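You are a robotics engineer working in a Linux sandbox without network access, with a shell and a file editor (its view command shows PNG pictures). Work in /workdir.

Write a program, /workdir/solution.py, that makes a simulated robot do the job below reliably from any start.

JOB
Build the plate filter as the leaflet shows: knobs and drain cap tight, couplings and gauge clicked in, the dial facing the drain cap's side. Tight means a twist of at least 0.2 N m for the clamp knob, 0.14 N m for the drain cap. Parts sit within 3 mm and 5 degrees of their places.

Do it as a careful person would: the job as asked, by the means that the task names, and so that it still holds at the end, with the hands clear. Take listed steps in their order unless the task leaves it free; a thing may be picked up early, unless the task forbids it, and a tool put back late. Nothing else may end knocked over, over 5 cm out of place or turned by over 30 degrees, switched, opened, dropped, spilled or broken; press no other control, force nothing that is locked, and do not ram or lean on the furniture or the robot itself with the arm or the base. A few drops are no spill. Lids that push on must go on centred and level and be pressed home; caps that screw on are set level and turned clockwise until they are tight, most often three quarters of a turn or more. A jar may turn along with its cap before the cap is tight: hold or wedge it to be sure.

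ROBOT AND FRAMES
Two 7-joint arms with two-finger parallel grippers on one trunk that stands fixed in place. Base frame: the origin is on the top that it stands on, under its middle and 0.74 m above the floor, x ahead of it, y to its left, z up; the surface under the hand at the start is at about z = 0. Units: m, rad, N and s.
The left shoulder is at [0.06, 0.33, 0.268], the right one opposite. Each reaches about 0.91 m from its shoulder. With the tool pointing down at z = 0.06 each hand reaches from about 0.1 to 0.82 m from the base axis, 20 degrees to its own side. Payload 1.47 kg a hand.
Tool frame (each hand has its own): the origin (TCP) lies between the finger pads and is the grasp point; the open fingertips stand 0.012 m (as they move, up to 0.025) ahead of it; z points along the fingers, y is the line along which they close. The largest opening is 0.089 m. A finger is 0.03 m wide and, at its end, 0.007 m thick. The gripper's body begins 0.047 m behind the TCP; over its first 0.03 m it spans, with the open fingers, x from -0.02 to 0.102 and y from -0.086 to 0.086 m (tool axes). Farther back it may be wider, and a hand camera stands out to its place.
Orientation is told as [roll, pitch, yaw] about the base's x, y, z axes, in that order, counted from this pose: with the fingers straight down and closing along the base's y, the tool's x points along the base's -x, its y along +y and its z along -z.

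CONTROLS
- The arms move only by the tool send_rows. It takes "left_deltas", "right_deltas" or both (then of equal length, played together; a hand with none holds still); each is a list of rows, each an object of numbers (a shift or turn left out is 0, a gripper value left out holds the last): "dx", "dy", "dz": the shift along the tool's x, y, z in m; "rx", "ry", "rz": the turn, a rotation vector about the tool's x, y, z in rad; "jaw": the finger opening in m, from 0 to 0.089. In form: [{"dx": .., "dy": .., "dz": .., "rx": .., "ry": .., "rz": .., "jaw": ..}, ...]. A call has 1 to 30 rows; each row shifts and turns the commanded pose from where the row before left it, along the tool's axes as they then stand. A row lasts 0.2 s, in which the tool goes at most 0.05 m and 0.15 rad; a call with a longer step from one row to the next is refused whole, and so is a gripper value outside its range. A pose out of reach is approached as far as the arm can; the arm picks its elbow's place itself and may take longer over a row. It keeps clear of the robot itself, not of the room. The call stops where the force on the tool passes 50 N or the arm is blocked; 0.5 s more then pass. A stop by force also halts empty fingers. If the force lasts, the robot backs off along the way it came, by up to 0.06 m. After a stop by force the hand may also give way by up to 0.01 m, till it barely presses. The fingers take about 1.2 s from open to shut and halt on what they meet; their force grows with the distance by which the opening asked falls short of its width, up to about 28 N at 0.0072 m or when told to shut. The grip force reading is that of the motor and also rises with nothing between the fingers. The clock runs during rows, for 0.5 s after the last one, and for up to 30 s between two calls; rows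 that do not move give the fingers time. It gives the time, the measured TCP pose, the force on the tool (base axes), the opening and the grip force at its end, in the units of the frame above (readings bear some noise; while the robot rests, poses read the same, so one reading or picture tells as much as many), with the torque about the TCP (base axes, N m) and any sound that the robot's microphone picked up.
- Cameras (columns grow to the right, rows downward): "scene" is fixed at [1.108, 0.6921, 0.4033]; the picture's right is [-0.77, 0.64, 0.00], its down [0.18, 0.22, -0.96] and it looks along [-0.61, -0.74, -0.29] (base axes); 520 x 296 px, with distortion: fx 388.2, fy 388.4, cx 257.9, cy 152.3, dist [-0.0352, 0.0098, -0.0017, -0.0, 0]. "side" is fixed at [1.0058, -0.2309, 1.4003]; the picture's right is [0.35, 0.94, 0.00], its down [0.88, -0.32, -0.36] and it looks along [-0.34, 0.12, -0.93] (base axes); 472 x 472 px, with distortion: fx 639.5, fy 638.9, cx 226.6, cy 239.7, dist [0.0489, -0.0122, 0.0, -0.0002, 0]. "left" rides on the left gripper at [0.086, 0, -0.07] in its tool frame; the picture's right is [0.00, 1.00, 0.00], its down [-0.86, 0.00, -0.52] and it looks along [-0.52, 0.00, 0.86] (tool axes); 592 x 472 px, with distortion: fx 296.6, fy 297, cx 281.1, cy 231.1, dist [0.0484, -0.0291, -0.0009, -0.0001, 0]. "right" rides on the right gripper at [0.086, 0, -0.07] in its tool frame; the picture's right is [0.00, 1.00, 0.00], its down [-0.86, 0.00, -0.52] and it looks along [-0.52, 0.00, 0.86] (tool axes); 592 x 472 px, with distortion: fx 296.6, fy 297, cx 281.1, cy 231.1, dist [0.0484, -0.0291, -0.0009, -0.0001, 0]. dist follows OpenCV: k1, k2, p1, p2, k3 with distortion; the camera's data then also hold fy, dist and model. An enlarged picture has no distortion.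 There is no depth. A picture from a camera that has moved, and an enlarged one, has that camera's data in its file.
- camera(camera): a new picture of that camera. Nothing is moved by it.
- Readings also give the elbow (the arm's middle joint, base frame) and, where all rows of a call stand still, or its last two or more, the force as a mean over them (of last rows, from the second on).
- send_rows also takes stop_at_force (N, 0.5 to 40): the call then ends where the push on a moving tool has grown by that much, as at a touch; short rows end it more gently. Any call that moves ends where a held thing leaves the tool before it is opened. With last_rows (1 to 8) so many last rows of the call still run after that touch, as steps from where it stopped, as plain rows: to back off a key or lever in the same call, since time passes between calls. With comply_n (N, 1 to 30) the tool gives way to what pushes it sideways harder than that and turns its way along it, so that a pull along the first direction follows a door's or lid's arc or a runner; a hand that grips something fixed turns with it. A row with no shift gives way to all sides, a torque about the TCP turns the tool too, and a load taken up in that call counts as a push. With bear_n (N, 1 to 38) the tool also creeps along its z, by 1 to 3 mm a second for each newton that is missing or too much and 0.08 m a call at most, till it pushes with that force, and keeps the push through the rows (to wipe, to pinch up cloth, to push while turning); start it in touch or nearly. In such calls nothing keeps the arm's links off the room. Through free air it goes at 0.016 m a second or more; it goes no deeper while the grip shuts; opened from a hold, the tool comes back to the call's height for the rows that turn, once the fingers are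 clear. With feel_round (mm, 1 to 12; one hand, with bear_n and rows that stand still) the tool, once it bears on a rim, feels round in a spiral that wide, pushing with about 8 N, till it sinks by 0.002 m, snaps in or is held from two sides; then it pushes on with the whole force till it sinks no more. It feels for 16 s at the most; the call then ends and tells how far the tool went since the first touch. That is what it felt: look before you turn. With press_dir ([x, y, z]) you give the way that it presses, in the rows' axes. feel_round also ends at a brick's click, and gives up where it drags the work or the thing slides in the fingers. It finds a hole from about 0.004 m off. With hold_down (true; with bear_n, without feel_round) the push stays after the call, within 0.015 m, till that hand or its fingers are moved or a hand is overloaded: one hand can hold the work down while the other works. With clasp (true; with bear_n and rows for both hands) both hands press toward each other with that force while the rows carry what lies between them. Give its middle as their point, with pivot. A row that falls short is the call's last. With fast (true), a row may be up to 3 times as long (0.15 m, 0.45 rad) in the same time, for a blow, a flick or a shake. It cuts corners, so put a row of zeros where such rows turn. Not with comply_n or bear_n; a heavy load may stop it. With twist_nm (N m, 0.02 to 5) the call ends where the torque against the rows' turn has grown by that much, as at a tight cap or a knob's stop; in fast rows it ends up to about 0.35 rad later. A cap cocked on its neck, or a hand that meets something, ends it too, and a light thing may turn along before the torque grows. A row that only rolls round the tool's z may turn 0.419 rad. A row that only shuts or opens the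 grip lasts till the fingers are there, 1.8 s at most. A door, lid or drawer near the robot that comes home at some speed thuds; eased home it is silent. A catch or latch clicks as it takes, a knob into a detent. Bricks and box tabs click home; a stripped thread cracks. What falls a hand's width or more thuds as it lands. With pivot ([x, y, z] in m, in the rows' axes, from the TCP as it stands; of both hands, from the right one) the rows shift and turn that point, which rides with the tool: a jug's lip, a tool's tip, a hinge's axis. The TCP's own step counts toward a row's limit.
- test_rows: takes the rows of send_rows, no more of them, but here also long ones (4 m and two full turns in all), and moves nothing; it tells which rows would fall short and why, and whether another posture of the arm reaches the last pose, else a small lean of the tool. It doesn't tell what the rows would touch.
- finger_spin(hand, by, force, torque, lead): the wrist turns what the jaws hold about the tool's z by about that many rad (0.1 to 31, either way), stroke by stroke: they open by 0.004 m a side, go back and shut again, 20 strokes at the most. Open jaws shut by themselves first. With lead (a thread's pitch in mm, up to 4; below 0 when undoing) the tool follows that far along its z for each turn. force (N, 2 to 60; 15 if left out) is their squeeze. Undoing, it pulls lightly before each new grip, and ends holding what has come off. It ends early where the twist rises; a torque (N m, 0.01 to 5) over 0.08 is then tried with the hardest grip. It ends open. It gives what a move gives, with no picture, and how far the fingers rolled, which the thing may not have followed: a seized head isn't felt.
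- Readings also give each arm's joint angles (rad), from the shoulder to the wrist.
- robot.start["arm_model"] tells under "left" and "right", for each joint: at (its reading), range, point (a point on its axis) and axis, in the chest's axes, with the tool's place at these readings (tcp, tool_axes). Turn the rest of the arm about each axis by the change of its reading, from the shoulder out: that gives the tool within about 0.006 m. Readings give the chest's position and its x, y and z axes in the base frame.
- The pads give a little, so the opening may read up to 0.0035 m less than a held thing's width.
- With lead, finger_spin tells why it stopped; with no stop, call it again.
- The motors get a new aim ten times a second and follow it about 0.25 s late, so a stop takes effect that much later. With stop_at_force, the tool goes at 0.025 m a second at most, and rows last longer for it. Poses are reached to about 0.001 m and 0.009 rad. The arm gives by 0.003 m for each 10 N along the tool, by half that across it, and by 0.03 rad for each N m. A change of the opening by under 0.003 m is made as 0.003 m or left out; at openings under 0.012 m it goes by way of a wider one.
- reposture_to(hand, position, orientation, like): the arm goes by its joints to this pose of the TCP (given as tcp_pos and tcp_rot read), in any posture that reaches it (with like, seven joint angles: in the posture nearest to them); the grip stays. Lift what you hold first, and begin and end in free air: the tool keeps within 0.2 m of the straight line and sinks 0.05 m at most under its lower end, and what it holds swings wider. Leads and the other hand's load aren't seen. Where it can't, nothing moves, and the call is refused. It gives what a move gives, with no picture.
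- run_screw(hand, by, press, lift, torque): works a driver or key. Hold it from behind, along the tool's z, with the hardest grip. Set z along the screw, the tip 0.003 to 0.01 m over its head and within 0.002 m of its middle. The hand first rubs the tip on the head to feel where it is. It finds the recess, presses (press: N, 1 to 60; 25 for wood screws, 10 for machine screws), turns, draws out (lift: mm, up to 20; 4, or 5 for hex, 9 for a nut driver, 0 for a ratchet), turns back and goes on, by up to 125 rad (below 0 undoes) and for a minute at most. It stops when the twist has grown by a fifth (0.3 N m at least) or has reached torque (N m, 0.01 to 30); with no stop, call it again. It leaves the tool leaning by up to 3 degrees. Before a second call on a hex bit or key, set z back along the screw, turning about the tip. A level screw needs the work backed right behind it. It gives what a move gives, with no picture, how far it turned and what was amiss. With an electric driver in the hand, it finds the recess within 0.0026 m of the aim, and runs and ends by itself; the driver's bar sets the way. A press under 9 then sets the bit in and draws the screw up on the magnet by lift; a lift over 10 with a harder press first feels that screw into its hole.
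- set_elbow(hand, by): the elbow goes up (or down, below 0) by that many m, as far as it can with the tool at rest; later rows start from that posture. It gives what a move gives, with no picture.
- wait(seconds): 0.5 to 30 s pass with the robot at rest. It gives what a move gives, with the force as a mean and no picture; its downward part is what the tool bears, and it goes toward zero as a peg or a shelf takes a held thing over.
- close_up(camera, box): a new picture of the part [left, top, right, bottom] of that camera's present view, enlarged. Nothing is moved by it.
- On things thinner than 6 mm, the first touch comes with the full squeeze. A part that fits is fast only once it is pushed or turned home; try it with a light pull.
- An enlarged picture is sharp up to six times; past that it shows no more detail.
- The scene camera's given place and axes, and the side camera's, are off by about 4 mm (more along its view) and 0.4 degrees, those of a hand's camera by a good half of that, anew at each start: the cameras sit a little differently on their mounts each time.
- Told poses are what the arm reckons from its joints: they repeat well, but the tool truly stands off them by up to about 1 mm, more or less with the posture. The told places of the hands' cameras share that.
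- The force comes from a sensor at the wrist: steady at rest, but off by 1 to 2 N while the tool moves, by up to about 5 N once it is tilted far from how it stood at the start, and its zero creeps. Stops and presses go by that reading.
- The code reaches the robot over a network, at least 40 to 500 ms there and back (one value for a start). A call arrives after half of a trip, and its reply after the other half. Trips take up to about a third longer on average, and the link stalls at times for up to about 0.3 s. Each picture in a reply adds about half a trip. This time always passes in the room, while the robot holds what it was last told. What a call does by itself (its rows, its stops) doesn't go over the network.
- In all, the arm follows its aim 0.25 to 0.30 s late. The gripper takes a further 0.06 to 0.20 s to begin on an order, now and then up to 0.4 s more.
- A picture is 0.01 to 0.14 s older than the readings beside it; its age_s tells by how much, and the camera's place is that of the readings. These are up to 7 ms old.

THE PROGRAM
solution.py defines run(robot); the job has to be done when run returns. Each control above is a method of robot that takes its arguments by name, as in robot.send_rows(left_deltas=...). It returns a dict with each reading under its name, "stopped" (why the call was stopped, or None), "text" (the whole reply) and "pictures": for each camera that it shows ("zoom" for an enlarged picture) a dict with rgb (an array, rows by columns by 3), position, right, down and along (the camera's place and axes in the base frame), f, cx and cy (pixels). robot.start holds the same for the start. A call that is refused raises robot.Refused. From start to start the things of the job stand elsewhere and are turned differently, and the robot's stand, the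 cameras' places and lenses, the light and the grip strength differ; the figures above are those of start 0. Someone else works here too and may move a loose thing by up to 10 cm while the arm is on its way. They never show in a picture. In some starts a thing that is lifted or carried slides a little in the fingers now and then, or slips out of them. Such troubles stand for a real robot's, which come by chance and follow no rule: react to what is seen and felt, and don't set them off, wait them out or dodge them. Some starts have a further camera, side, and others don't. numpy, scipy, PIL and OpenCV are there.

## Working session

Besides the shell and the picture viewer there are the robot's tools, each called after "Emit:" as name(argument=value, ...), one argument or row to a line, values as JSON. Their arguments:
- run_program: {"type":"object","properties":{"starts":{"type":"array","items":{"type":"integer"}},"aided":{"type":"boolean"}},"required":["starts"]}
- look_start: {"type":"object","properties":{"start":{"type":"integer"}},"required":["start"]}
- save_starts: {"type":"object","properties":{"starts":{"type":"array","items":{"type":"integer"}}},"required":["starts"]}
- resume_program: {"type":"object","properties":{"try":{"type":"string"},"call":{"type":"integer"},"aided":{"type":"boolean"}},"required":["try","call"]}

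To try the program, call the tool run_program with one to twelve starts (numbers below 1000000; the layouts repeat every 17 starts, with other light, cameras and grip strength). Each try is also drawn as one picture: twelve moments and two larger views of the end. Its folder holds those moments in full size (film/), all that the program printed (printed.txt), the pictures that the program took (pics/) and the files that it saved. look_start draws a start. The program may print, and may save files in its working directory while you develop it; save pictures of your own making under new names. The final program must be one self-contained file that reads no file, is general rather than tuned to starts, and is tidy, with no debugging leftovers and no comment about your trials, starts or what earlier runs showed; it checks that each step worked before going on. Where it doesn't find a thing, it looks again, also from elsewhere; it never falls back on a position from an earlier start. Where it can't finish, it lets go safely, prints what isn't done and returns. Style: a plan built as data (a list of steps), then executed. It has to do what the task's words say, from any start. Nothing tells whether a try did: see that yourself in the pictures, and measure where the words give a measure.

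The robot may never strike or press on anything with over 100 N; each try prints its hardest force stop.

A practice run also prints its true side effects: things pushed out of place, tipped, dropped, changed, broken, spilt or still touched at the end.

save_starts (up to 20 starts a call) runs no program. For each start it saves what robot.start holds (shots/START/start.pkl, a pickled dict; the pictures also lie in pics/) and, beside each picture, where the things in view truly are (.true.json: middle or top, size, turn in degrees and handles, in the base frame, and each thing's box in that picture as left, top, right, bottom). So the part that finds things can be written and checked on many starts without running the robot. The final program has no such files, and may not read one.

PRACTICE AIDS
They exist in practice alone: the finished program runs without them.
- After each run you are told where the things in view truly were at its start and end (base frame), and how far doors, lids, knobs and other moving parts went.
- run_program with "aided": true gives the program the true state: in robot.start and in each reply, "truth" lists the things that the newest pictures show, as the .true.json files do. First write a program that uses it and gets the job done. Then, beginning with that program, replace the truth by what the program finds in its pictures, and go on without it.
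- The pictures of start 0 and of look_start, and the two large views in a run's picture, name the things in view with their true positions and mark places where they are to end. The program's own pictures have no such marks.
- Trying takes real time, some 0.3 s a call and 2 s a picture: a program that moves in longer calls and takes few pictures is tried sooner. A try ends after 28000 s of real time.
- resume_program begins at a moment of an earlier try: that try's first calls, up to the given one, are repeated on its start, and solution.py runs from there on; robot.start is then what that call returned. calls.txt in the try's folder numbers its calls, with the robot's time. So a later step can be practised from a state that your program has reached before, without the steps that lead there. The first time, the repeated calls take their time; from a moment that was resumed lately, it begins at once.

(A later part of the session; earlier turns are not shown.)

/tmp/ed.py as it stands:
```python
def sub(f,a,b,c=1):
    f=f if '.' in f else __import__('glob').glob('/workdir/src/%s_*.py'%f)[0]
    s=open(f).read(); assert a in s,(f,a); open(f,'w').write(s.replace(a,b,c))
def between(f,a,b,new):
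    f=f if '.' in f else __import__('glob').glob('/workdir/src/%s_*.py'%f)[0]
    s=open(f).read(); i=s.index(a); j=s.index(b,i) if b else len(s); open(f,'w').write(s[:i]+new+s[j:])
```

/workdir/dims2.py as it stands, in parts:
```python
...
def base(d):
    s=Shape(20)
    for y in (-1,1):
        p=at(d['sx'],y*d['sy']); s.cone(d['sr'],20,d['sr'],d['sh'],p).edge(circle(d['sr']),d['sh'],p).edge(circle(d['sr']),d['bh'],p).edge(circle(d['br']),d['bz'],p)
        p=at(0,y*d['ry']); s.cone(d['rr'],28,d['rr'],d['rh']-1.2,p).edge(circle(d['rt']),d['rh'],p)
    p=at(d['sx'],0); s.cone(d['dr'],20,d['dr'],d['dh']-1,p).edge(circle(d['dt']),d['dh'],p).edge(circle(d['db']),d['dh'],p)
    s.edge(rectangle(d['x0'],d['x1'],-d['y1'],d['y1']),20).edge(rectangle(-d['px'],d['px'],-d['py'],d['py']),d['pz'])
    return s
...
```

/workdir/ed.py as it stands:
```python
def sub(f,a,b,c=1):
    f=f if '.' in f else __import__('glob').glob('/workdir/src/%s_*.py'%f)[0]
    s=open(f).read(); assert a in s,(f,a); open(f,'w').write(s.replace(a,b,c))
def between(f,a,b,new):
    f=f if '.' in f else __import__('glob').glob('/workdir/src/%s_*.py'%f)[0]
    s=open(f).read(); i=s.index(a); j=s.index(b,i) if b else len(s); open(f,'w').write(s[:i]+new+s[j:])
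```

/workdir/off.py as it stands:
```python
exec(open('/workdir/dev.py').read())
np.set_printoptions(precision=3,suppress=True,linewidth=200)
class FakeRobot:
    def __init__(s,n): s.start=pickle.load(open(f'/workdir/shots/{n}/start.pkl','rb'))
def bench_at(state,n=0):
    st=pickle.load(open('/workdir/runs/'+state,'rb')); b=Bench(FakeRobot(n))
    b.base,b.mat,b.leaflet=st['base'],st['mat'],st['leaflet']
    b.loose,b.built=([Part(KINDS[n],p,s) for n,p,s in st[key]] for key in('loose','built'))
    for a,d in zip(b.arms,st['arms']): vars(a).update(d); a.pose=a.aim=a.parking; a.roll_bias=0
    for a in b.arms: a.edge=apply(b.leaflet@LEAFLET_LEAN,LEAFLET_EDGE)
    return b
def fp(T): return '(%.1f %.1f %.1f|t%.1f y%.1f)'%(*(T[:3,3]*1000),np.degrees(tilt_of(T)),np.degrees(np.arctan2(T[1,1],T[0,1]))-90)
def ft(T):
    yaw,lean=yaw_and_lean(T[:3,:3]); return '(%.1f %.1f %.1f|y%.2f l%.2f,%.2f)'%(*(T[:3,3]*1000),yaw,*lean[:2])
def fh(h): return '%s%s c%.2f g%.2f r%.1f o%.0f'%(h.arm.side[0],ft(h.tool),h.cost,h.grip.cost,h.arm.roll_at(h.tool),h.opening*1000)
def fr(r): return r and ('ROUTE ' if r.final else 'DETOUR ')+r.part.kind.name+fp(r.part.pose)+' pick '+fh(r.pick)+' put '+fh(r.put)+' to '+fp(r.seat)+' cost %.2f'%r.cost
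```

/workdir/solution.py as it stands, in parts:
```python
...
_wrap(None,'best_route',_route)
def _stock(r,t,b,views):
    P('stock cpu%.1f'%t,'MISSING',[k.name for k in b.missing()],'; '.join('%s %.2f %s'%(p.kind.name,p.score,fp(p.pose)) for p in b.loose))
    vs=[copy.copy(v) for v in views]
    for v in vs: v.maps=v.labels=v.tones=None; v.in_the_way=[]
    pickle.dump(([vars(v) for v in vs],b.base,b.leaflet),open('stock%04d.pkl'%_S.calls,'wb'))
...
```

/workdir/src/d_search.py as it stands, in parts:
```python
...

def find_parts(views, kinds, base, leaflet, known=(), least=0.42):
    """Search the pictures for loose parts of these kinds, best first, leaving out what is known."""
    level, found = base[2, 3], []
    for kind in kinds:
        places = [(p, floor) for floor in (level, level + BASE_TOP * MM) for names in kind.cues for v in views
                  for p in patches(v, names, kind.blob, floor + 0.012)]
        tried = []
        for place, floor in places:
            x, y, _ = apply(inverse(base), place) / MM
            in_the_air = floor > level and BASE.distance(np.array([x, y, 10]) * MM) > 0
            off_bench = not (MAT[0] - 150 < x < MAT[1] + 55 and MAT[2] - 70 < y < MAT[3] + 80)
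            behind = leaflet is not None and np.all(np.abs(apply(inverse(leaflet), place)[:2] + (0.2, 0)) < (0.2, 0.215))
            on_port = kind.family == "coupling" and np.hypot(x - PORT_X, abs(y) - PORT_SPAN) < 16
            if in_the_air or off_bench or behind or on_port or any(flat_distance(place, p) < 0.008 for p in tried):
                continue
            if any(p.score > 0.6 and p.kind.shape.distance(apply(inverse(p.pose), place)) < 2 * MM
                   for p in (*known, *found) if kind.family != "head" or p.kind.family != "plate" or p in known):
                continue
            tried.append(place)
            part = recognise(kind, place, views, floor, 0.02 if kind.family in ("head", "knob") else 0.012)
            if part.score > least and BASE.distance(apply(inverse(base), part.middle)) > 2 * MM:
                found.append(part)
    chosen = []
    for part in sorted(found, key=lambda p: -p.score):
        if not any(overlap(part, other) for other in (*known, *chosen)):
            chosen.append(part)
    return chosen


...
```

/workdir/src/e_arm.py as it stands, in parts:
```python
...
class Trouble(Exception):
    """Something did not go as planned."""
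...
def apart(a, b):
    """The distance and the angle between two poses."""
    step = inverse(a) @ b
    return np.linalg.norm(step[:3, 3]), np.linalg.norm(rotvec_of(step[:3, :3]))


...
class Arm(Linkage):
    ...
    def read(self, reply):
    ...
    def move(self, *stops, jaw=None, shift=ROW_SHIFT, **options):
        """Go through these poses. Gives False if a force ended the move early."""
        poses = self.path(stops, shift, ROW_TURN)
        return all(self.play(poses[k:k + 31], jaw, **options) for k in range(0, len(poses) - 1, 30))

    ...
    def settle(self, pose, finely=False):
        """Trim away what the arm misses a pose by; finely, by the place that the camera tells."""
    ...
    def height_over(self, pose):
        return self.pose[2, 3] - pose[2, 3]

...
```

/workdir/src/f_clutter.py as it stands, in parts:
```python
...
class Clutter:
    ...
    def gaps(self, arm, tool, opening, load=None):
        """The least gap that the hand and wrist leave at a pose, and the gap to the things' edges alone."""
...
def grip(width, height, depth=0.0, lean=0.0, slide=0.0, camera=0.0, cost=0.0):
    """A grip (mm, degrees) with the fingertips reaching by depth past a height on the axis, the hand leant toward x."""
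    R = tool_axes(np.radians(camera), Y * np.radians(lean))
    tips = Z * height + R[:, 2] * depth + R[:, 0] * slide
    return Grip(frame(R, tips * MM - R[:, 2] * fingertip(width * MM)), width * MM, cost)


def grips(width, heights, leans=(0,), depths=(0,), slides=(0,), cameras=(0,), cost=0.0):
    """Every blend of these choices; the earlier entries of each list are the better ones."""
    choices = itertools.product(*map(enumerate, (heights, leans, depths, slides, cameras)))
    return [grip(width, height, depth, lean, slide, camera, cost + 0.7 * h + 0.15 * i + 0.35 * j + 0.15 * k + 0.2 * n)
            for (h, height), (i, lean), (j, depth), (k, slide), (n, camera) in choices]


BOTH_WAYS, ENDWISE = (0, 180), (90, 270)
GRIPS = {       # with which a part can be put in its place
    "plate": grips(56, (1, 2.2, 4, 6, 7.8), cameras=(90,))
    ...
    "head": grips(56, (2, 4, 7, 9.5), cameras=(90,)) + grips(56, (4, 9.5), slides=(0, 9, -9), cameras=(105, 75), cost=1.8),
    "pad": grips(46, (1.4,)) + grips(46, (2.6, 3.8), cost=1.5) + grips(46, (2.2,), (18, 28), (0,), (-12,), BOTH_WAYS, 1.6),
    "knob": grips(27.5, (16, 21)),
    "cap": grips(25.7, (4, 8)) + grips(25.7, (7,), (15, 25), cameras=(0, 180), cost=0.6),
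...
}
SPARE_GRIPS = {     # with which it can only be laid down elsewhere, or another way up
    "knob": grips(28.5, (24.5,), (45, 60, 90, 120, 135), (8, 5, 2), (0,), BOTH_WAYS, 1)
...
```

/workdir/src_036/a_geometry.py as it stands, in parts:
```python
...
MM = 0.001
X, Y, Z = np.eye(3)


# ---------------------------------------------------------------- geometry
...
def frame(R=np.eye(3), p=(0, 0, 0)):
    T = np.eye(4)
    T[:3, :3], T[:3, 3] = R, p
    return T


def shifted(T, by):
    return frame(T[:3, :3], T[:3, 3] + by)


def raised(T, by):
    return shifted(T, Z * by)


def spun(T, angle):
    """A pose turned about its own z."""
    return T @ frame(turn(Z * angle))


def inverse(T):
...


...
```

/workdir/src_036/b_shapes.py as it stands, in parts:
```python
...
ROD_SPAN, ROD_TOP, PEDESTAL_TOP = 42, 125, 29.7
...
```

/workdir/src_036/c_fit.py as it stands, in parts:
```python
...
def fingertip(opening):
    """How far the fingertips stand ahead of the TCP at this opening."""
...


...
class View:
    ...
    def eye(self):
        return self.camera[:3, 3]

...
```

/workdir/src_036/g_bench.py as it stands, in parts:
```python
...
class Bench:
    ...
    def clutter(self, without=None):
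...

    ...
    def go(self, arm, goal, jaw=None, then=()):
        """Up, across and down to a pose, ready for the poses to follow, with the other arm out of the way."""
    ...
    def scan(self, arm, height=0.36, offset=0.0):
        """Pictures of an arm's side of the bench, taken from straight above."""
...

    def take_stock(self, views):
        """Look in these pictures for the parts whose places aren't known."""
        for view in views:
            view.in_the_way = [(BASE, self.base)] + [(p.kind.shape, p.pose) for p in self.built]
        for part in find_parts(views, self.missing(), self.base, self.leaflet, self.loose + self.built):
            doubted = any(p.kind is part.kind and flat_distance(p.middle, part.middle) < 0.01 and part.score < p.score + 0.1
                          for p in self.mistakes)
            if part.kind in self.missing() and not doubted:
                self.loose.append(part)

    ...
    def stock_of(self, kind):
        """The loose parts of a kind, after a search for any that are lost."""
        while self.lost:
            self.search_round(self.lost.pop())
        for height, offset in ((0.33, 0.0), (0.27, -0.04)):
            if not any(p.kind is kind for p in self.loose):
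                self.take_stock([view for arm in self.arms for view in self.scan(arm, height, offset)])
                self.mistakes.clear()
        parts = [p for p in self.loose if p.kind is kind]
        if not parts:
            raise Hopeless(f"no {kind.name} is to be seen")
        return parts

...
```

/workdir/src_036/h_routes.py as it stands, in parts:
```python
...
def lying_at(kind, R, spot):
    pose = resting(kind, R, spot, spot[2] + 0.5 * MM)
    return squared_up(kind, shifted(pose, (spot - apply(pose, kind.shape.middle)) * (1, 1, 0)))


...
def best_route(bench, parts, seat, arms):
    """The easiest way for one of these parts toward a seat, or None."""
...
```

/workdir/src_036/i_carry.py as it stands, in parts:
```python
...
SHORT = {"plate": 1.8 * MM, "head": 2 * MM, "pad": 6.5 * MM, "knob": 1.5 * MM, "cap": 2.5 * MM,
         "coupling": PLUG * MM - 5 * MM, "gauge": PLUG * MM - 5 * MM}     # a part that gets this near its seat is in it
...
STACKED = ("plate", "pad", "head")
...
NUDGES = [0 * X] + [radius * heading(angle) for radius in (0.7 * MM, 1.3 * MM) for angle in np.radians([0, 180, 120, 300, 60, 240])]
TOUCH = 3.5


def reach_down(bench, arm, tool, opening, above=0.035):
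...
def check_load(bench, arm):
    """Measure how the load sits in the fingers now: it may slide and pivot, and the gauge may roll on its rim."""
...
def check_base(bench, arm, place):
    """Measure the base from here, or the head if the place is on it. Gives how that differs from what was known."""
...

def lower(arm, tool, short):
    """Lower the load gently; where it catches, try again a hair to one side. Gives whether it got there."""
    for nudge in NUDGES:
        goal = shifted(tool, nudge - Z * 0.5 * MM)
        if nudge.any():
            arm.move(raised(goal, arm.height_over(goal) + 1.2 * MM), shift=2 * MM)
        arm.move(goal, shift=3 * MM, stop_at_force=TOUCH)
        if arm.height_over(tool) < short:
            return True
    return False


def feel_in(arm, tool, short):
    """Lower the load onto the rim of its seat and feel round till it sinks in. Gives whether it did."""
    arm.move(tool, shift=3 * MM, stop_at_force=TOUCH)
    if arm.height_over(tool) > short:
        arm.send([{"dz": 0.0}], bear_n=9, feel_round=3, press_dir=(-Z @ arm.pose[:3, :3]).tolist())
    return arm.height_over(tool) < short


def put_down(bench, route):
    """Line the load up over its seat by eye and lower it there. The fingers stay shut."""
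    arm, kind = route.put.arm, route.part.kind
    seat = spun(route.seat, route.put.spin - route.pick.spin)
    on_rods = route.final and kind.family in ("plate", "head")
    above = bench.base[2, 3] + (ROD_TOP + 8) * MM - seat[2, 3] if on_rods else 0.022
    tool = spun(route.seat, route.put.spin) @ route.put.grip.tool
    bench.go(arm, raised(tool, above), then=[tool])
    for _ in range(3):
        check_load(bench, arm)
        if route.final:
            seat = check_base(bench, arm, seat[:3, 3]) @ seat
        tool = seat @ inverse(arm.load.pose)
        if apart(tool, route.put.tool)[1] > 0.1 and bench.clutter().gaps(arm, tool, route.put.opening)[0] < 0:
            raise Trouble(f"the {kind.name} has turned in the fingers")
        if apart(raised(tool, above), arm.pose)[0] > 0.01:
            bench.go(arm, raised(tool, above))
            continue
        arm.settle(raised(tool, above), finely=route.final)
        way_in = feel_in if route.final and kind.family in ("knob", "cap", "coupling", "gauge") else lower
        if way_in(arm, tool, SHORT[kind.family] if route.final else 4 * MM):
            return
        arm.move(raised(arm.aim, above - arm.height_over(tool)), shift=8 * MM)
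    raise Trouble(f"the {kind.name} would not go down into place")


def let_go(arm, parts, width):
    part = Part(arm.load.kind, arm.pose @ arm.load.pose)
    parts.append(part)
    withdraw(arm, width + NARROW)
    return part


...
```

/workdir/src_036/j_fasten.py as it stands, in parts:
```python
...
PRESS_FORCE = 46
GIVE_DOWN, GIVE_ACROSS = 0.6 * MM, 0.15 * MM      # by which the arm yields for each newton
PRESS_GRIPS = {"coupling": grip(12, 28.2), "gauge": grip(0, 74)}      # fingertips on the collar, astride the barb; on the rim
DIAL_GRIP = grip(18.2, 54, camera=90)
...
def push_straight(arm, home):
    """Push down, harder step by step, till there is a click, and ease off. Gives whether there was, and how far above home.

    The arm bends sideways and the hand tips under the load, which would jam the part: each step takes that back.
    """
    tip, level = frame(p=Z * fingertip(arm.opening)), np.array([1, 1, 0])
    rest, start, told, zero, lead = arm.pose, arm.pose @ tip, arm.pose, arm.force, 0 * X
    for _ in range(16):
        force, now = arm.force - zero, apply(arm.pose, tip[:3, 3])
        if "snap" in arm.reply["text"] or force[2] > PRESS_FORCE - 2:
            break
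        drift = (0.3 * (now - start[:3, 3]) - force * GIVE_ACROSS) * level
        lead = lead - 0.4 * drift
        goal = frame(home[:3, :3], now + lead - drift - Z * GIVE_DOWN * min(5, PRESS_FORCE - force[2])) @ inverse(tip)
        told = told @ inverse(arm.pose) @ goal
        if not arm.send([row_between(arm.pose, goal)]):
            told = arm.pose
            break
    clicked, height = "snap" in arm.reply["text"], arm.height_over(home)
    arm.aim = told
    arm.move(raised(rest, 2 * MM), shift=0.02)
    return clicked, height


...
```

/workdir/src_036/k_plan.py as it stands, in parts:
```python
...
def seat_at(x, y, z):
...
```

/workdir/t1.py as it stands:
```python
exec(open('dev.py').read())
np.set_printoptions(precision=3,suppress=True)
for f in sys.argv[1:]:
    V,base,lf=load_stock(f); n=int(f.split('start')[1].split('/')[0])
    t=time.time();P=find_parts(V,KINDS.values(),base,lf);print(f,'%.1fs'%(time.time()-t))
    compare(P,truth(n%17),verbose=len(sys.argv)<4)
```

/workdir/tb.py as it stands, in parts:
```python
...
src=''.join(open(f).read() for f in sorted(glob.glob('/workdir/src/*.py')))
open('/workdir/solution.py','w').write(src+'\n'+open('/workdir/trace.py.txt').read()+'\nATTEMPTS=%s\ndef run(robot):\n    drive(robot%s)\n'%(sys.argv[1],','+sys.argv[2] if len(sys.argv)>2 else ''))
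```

```bash
cd /workdir && python - <<'E'
from ed import *
sub('f',''' + grips(46, (2.2,), (18, 28), (0,), (-12,), BOTH_WAYS, 1.6),
''','''
    + grips(46, (2.7,), (18, 28), slides=(-11.5,), cost=1.6) + grips(46, (2.7,), (18, 28), slides=(11.5,), cameras=(180,), cost=1.6),
''')
sub('f','BOTH_WAYS, ENDWISE = (0, 180), (90, 270)\n','')
sub('f','SPARE_GRIPS = {     #','BOTH_WAYS, ENDWISE = (0, 180), (90, 270)\nSPARE_GRIPS = {     #')
between('i','def lower(','def feel_in','''def lower(arm, tool, short):
    """Lower the load gently; where it catches, try a hair to one side, away from what pushes it. Gives whether it got there."""
    centre, zero = raised(tool, -0.5 * MM), arm.force
    for nudge in NUDGES:
        goal = shifted(centre, nudge)
        if nudge.any():
            arm.move(raised(goal, arm.height_over(goal) + 1.2 * MM), shift=2 * MM)
            centre = shifted(centre, (arm.force - zero) * LEVEL * GIVE_ACROSS)
        arm.move(goal, shift=3 * MM, stop_at_force=TOUCH)
        if arm.height_over(tool) < short:
            return True
    return False


''')
between('i','def put_down(','def let_go','''def put_down(bench, route):
    """Line the load up over its seat by eye and lower it there. The fingers stay shut."""
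    arm, kind = route.put.arm, route.part.kind
    on_base = inverse(bench.base) @ spun(route.seat, route.put.spin - route.pick.spin)
    on_rods = route.final and kind.family in ("plate", "head")
    above = (ROD_TOP + 8) * MM - on_base[2, 3] if on_rods else 0.022
    bench.go(arm, raised(route.put.tool, above - route.put.tool[2, 3] + route.tool[2, 3]), then=[route.tool])
    for _ in range(3):
        check_load(bench, arm)
        seat = bench.base @ on_base
        if route.final:
            seat = check_base(bench, arm, seat[:3, 3]) @ seat
        tool = seat @ inverse(arm.load.pose)
        if apart(tool, route.put.tool)[1] > 0.1 and bench.clutter().gaps(arm, tool, route.put.opening)[0] < 0:
            raise Trouble(f"the {kind.name} has turned in the fingers")
        if apart(raised(tool, above), arm.pose)[0] > 0.01:
            bench.go(arm, raised(tool, above))
            continue
        arm.settle(raised(tool, above), finely=route.final)
        way_in = feel_in if route.final and kind.family not in STACKED else lower
        if way_in(arm, tool, SHORT[kind.family] if route.final else 10 * MM):
            return
        arm.move(raised(arm.aim, above - arm.height_over(tool)), shift=8 * MM)
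    raise Trouble(f"the {kind.name} would not go down into place")


''')
sub('i','''    bench.go(arm, raised(route.put.tool, above - route.put.tool[2, 3] + route.tool[2, 3]), then=[route.tool])
''','''    tool = spun(route.seat, route.put.spin) @ route.put.grip.tool
    bench.go(arm, raised(tool, above), then=[tool])
''')
sub('i','TOUCH = 3.5\n','TOUCH = 3.5\nGIVE_DOWN, GIVE_ACROSS = 0.6 * MM, 0.15 * MM      # by which the arm yields for each newton\n')
sub('j','GIVE_DOWN, GIVE_ACROSS = 0.6 * MM, 0.15 * MM      # by which the arm yields for each newton\n','')
sub('j','tip, level = frame(p=Z * fingertip(arm.opening)), np.array([1, 1, 0])','tip = frame(p=Z * fingertip(arm.opening))')
sub('j','GIVE_ACROSS) * level','GIVE_ACROSS) * LEVEL')
sub('a','X, Y, Z = np.eye(3)\n','X, Y, Z = np.eye(3)\nLEVEL = X + Y\n')
sub('h','* (1, 1, 0)))','* LEVEL))')
# stock taking
sub('g','''    def take_stock(self, views):
        """Look in these pictures for the parts whose places aren't known."""''','''    def take_stock(self, views, least=0.42):
        """Look in these pictures for the parts whose places aren't known; a fit has to score at least so much."""''')
sub('g','self.leaflet, self.loose + self.built):','self.leaflet, self.loose + self.built, least):')
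sub('g','''        for height, offset in ((0.33, 0.0), (0.27, -0.04)):
            if not any(p.kind is kind for p in self.loose):
                self.take_stock([view for arm in self.arms for view in self.scan(arm, height, offset)])
''','''        for height, offset, least in ((0.33, 0.0, 0.38), (0.27, -0.04, 0.3)):
            if not any(p.kind is kind for p in self.loose):
                self.take_stock([view for arm in self.arms for view in self.scan(arm, height, offset)], least)
''')
sub('d','known=(), least=0.42)','known, least)')
sub('trace.py.txt','def _stock(r,t,b,views):','def _stock(r,t,b,views,*a):')
sub('t1.py','base,lf)','base,lf,(),0.42)')
E
cat > /tmp/c1.py <<'E'
exec(open('/workdir/off.py').read())
b=bench_at('036_start12/step04.pkl',12)
P=[p for p in b.loose if p.kind.name=='coarse pad']
for z in (14+8,28+8,56+8):
    t=time.time(); print(fr(best_route(b,P,b.base@seat_at(0,0,PEDESTAL_TOP+z),b.arms)),time.time()-t)
E
python /tmp/c1.py; for s in 0 4 5 7 8 10 11 13 14 15 16; do echo $s $(grep "PUSH" runs/036_start$s/dbg.txt | sed 's/.*PUSH (//; s/np.float64(//' | awk -F'[,)]' '{printf "%s %.1f; ", $1,$2*1000}') $(grep "sight gauge" runs/036_start$s/dbg.txt | tail -1 | cut -c17-70) dial: $(awk '/STEP 22/{f=1} f&&/twist_nm/{n++} END{print n+0}' runs/036_start$s/dbg.txt); done
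```

```text
DETOUR coarse pad(644.9 429.7 16.7|t1.8 y1.3) pick l(643.4 429.2 45.6|y-2.22 l0.38,-0.33) c3.25 g1.75 r1.6 o61 put l(407.4 169.1 36.7|y-2.62 l0.24,-0.42) c0.13 g1.75 r1.1 o53 to (408.2 169.6 7.8|t0.0 y0.0) cost 5.58 0.8128814697265625
ROUTE coarse pad(644.9 429.7 16.7|t1.8 y1.3) pick l(643.4 429.2 45.6|y-2.22 l0.38,-0.33) c3.25 g1.75 r1.6 o61 put l(499.8 117.8 105.2|y-2.10 l0.42,-0.25) c0.44 g1.75 r1.1 o53 to (500.2 118.6 73.7|t0.0 y-0.1) cost 5.44 0.7485370635986328
ROUTE coarse pad(644.9 429.7 16.7|t1.8 y1.3) pick l(643.4 429.2 45.6|y-2.22 l0.38,-0.33) c3.25 g1.75 r1.6 o61 put l(500.2 119.6 133.2|y1.57 l-0.49,0.00) c0.15 g1.75 r-1.6 o53 to (500.2 118.6 101.7|t0.0 y-0.1) cost 5.14 0.6781091690063477
0 True -1.0; True -0.9; True -0.6; sight gauge 0.57 (498.4 -80.6 122.8|t0.1 y-0.0) d [-0. dial: 0
4 True -0.9; True -1.3; True -1.1; sight gauge 0.65 (499.1 -79.6 122.6|t0.1 y0.8) d [-0. dial: 0
5 True -1.2; True -0.8; True -1.0; sight gauge 0.62 (499.6 -79.7 122.6|t0.3 y-0.0) d [-0. dial: 0
7 True -1.3; True -1.1; True -0.7; sight gauge 0.62 (499.6 -80.1 123.2|t0.3 y0.7) d [0.1 dial: 0
8 True -1.5; True -1.2; True -1.0; sight gauge 0.62 (501.5 19.7 122.9|t0.4 y-0.1) d [1.2 dial: 0
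10 True -0.4; True -0.5; True -0.4; sight gauge 0.59 (498.8 -80.6 122.5|t0.2 y0.1) d [-0.7 dial: 1
11 True -2.0; True -1.5; True -1.3; sight gauge 0.58 (499.5 -79.1 122.2|t0.2 y0.4) d [-0.8 dial: 0
13 True -1.0; True -1.1; True -0.9; sight gauge 0.40 (494.4 -79.5 123.4|t1.8 y2.0) d [-1.4 dial: 1
14 True -0.3; True -1.5; True 0.2; sight gauge 0.60 (500.2 -80.9 123.2|t1.6 y-0.2) d [ 0. dial: 3
15 True 0.1; True 0.0; True 0.4; sight gauge 0.60 (500.4 19.3 124.1|t0.3 y0.5) d [-0. dial: 0
16 True -0.9; True -0.6; True -0.4; sight gauge 0.61 (499.5 18.8 122.3|t0.4 y-1.0) d [-0. dial: 0
```

```bash
cd /workdir && wc -l src/*.py && ls
```

```text
    85 src/a_geometry.py
   269 src/b_shapes.py
   161 src/c_fit.py
   259 src/d_search.py
   364 src/e_arm.py
   153 src/f_clutter.py
   254 src/g_bench.py
   117 src/h_routes.py
   252 src/i_carry.py
   238 src/j_fasten.py
    74 src/k_plan.py
  2226 total
__pycache__
build.py
cal.py
col.py
dev.py
dims.py
dims2.py
drift.py
e1.py
ed.py
ex.py
fx.py
ikk.py
kin.py
lf.py
mont.py
off.py
pics
q.py
runs
sc.py
shots
solution.py
src
src_032
src_035
src_036
start0
t1.py
tb.py
trace.py.txt
tri.py
tt.py
up.py
up2.py
v
xl.py
```

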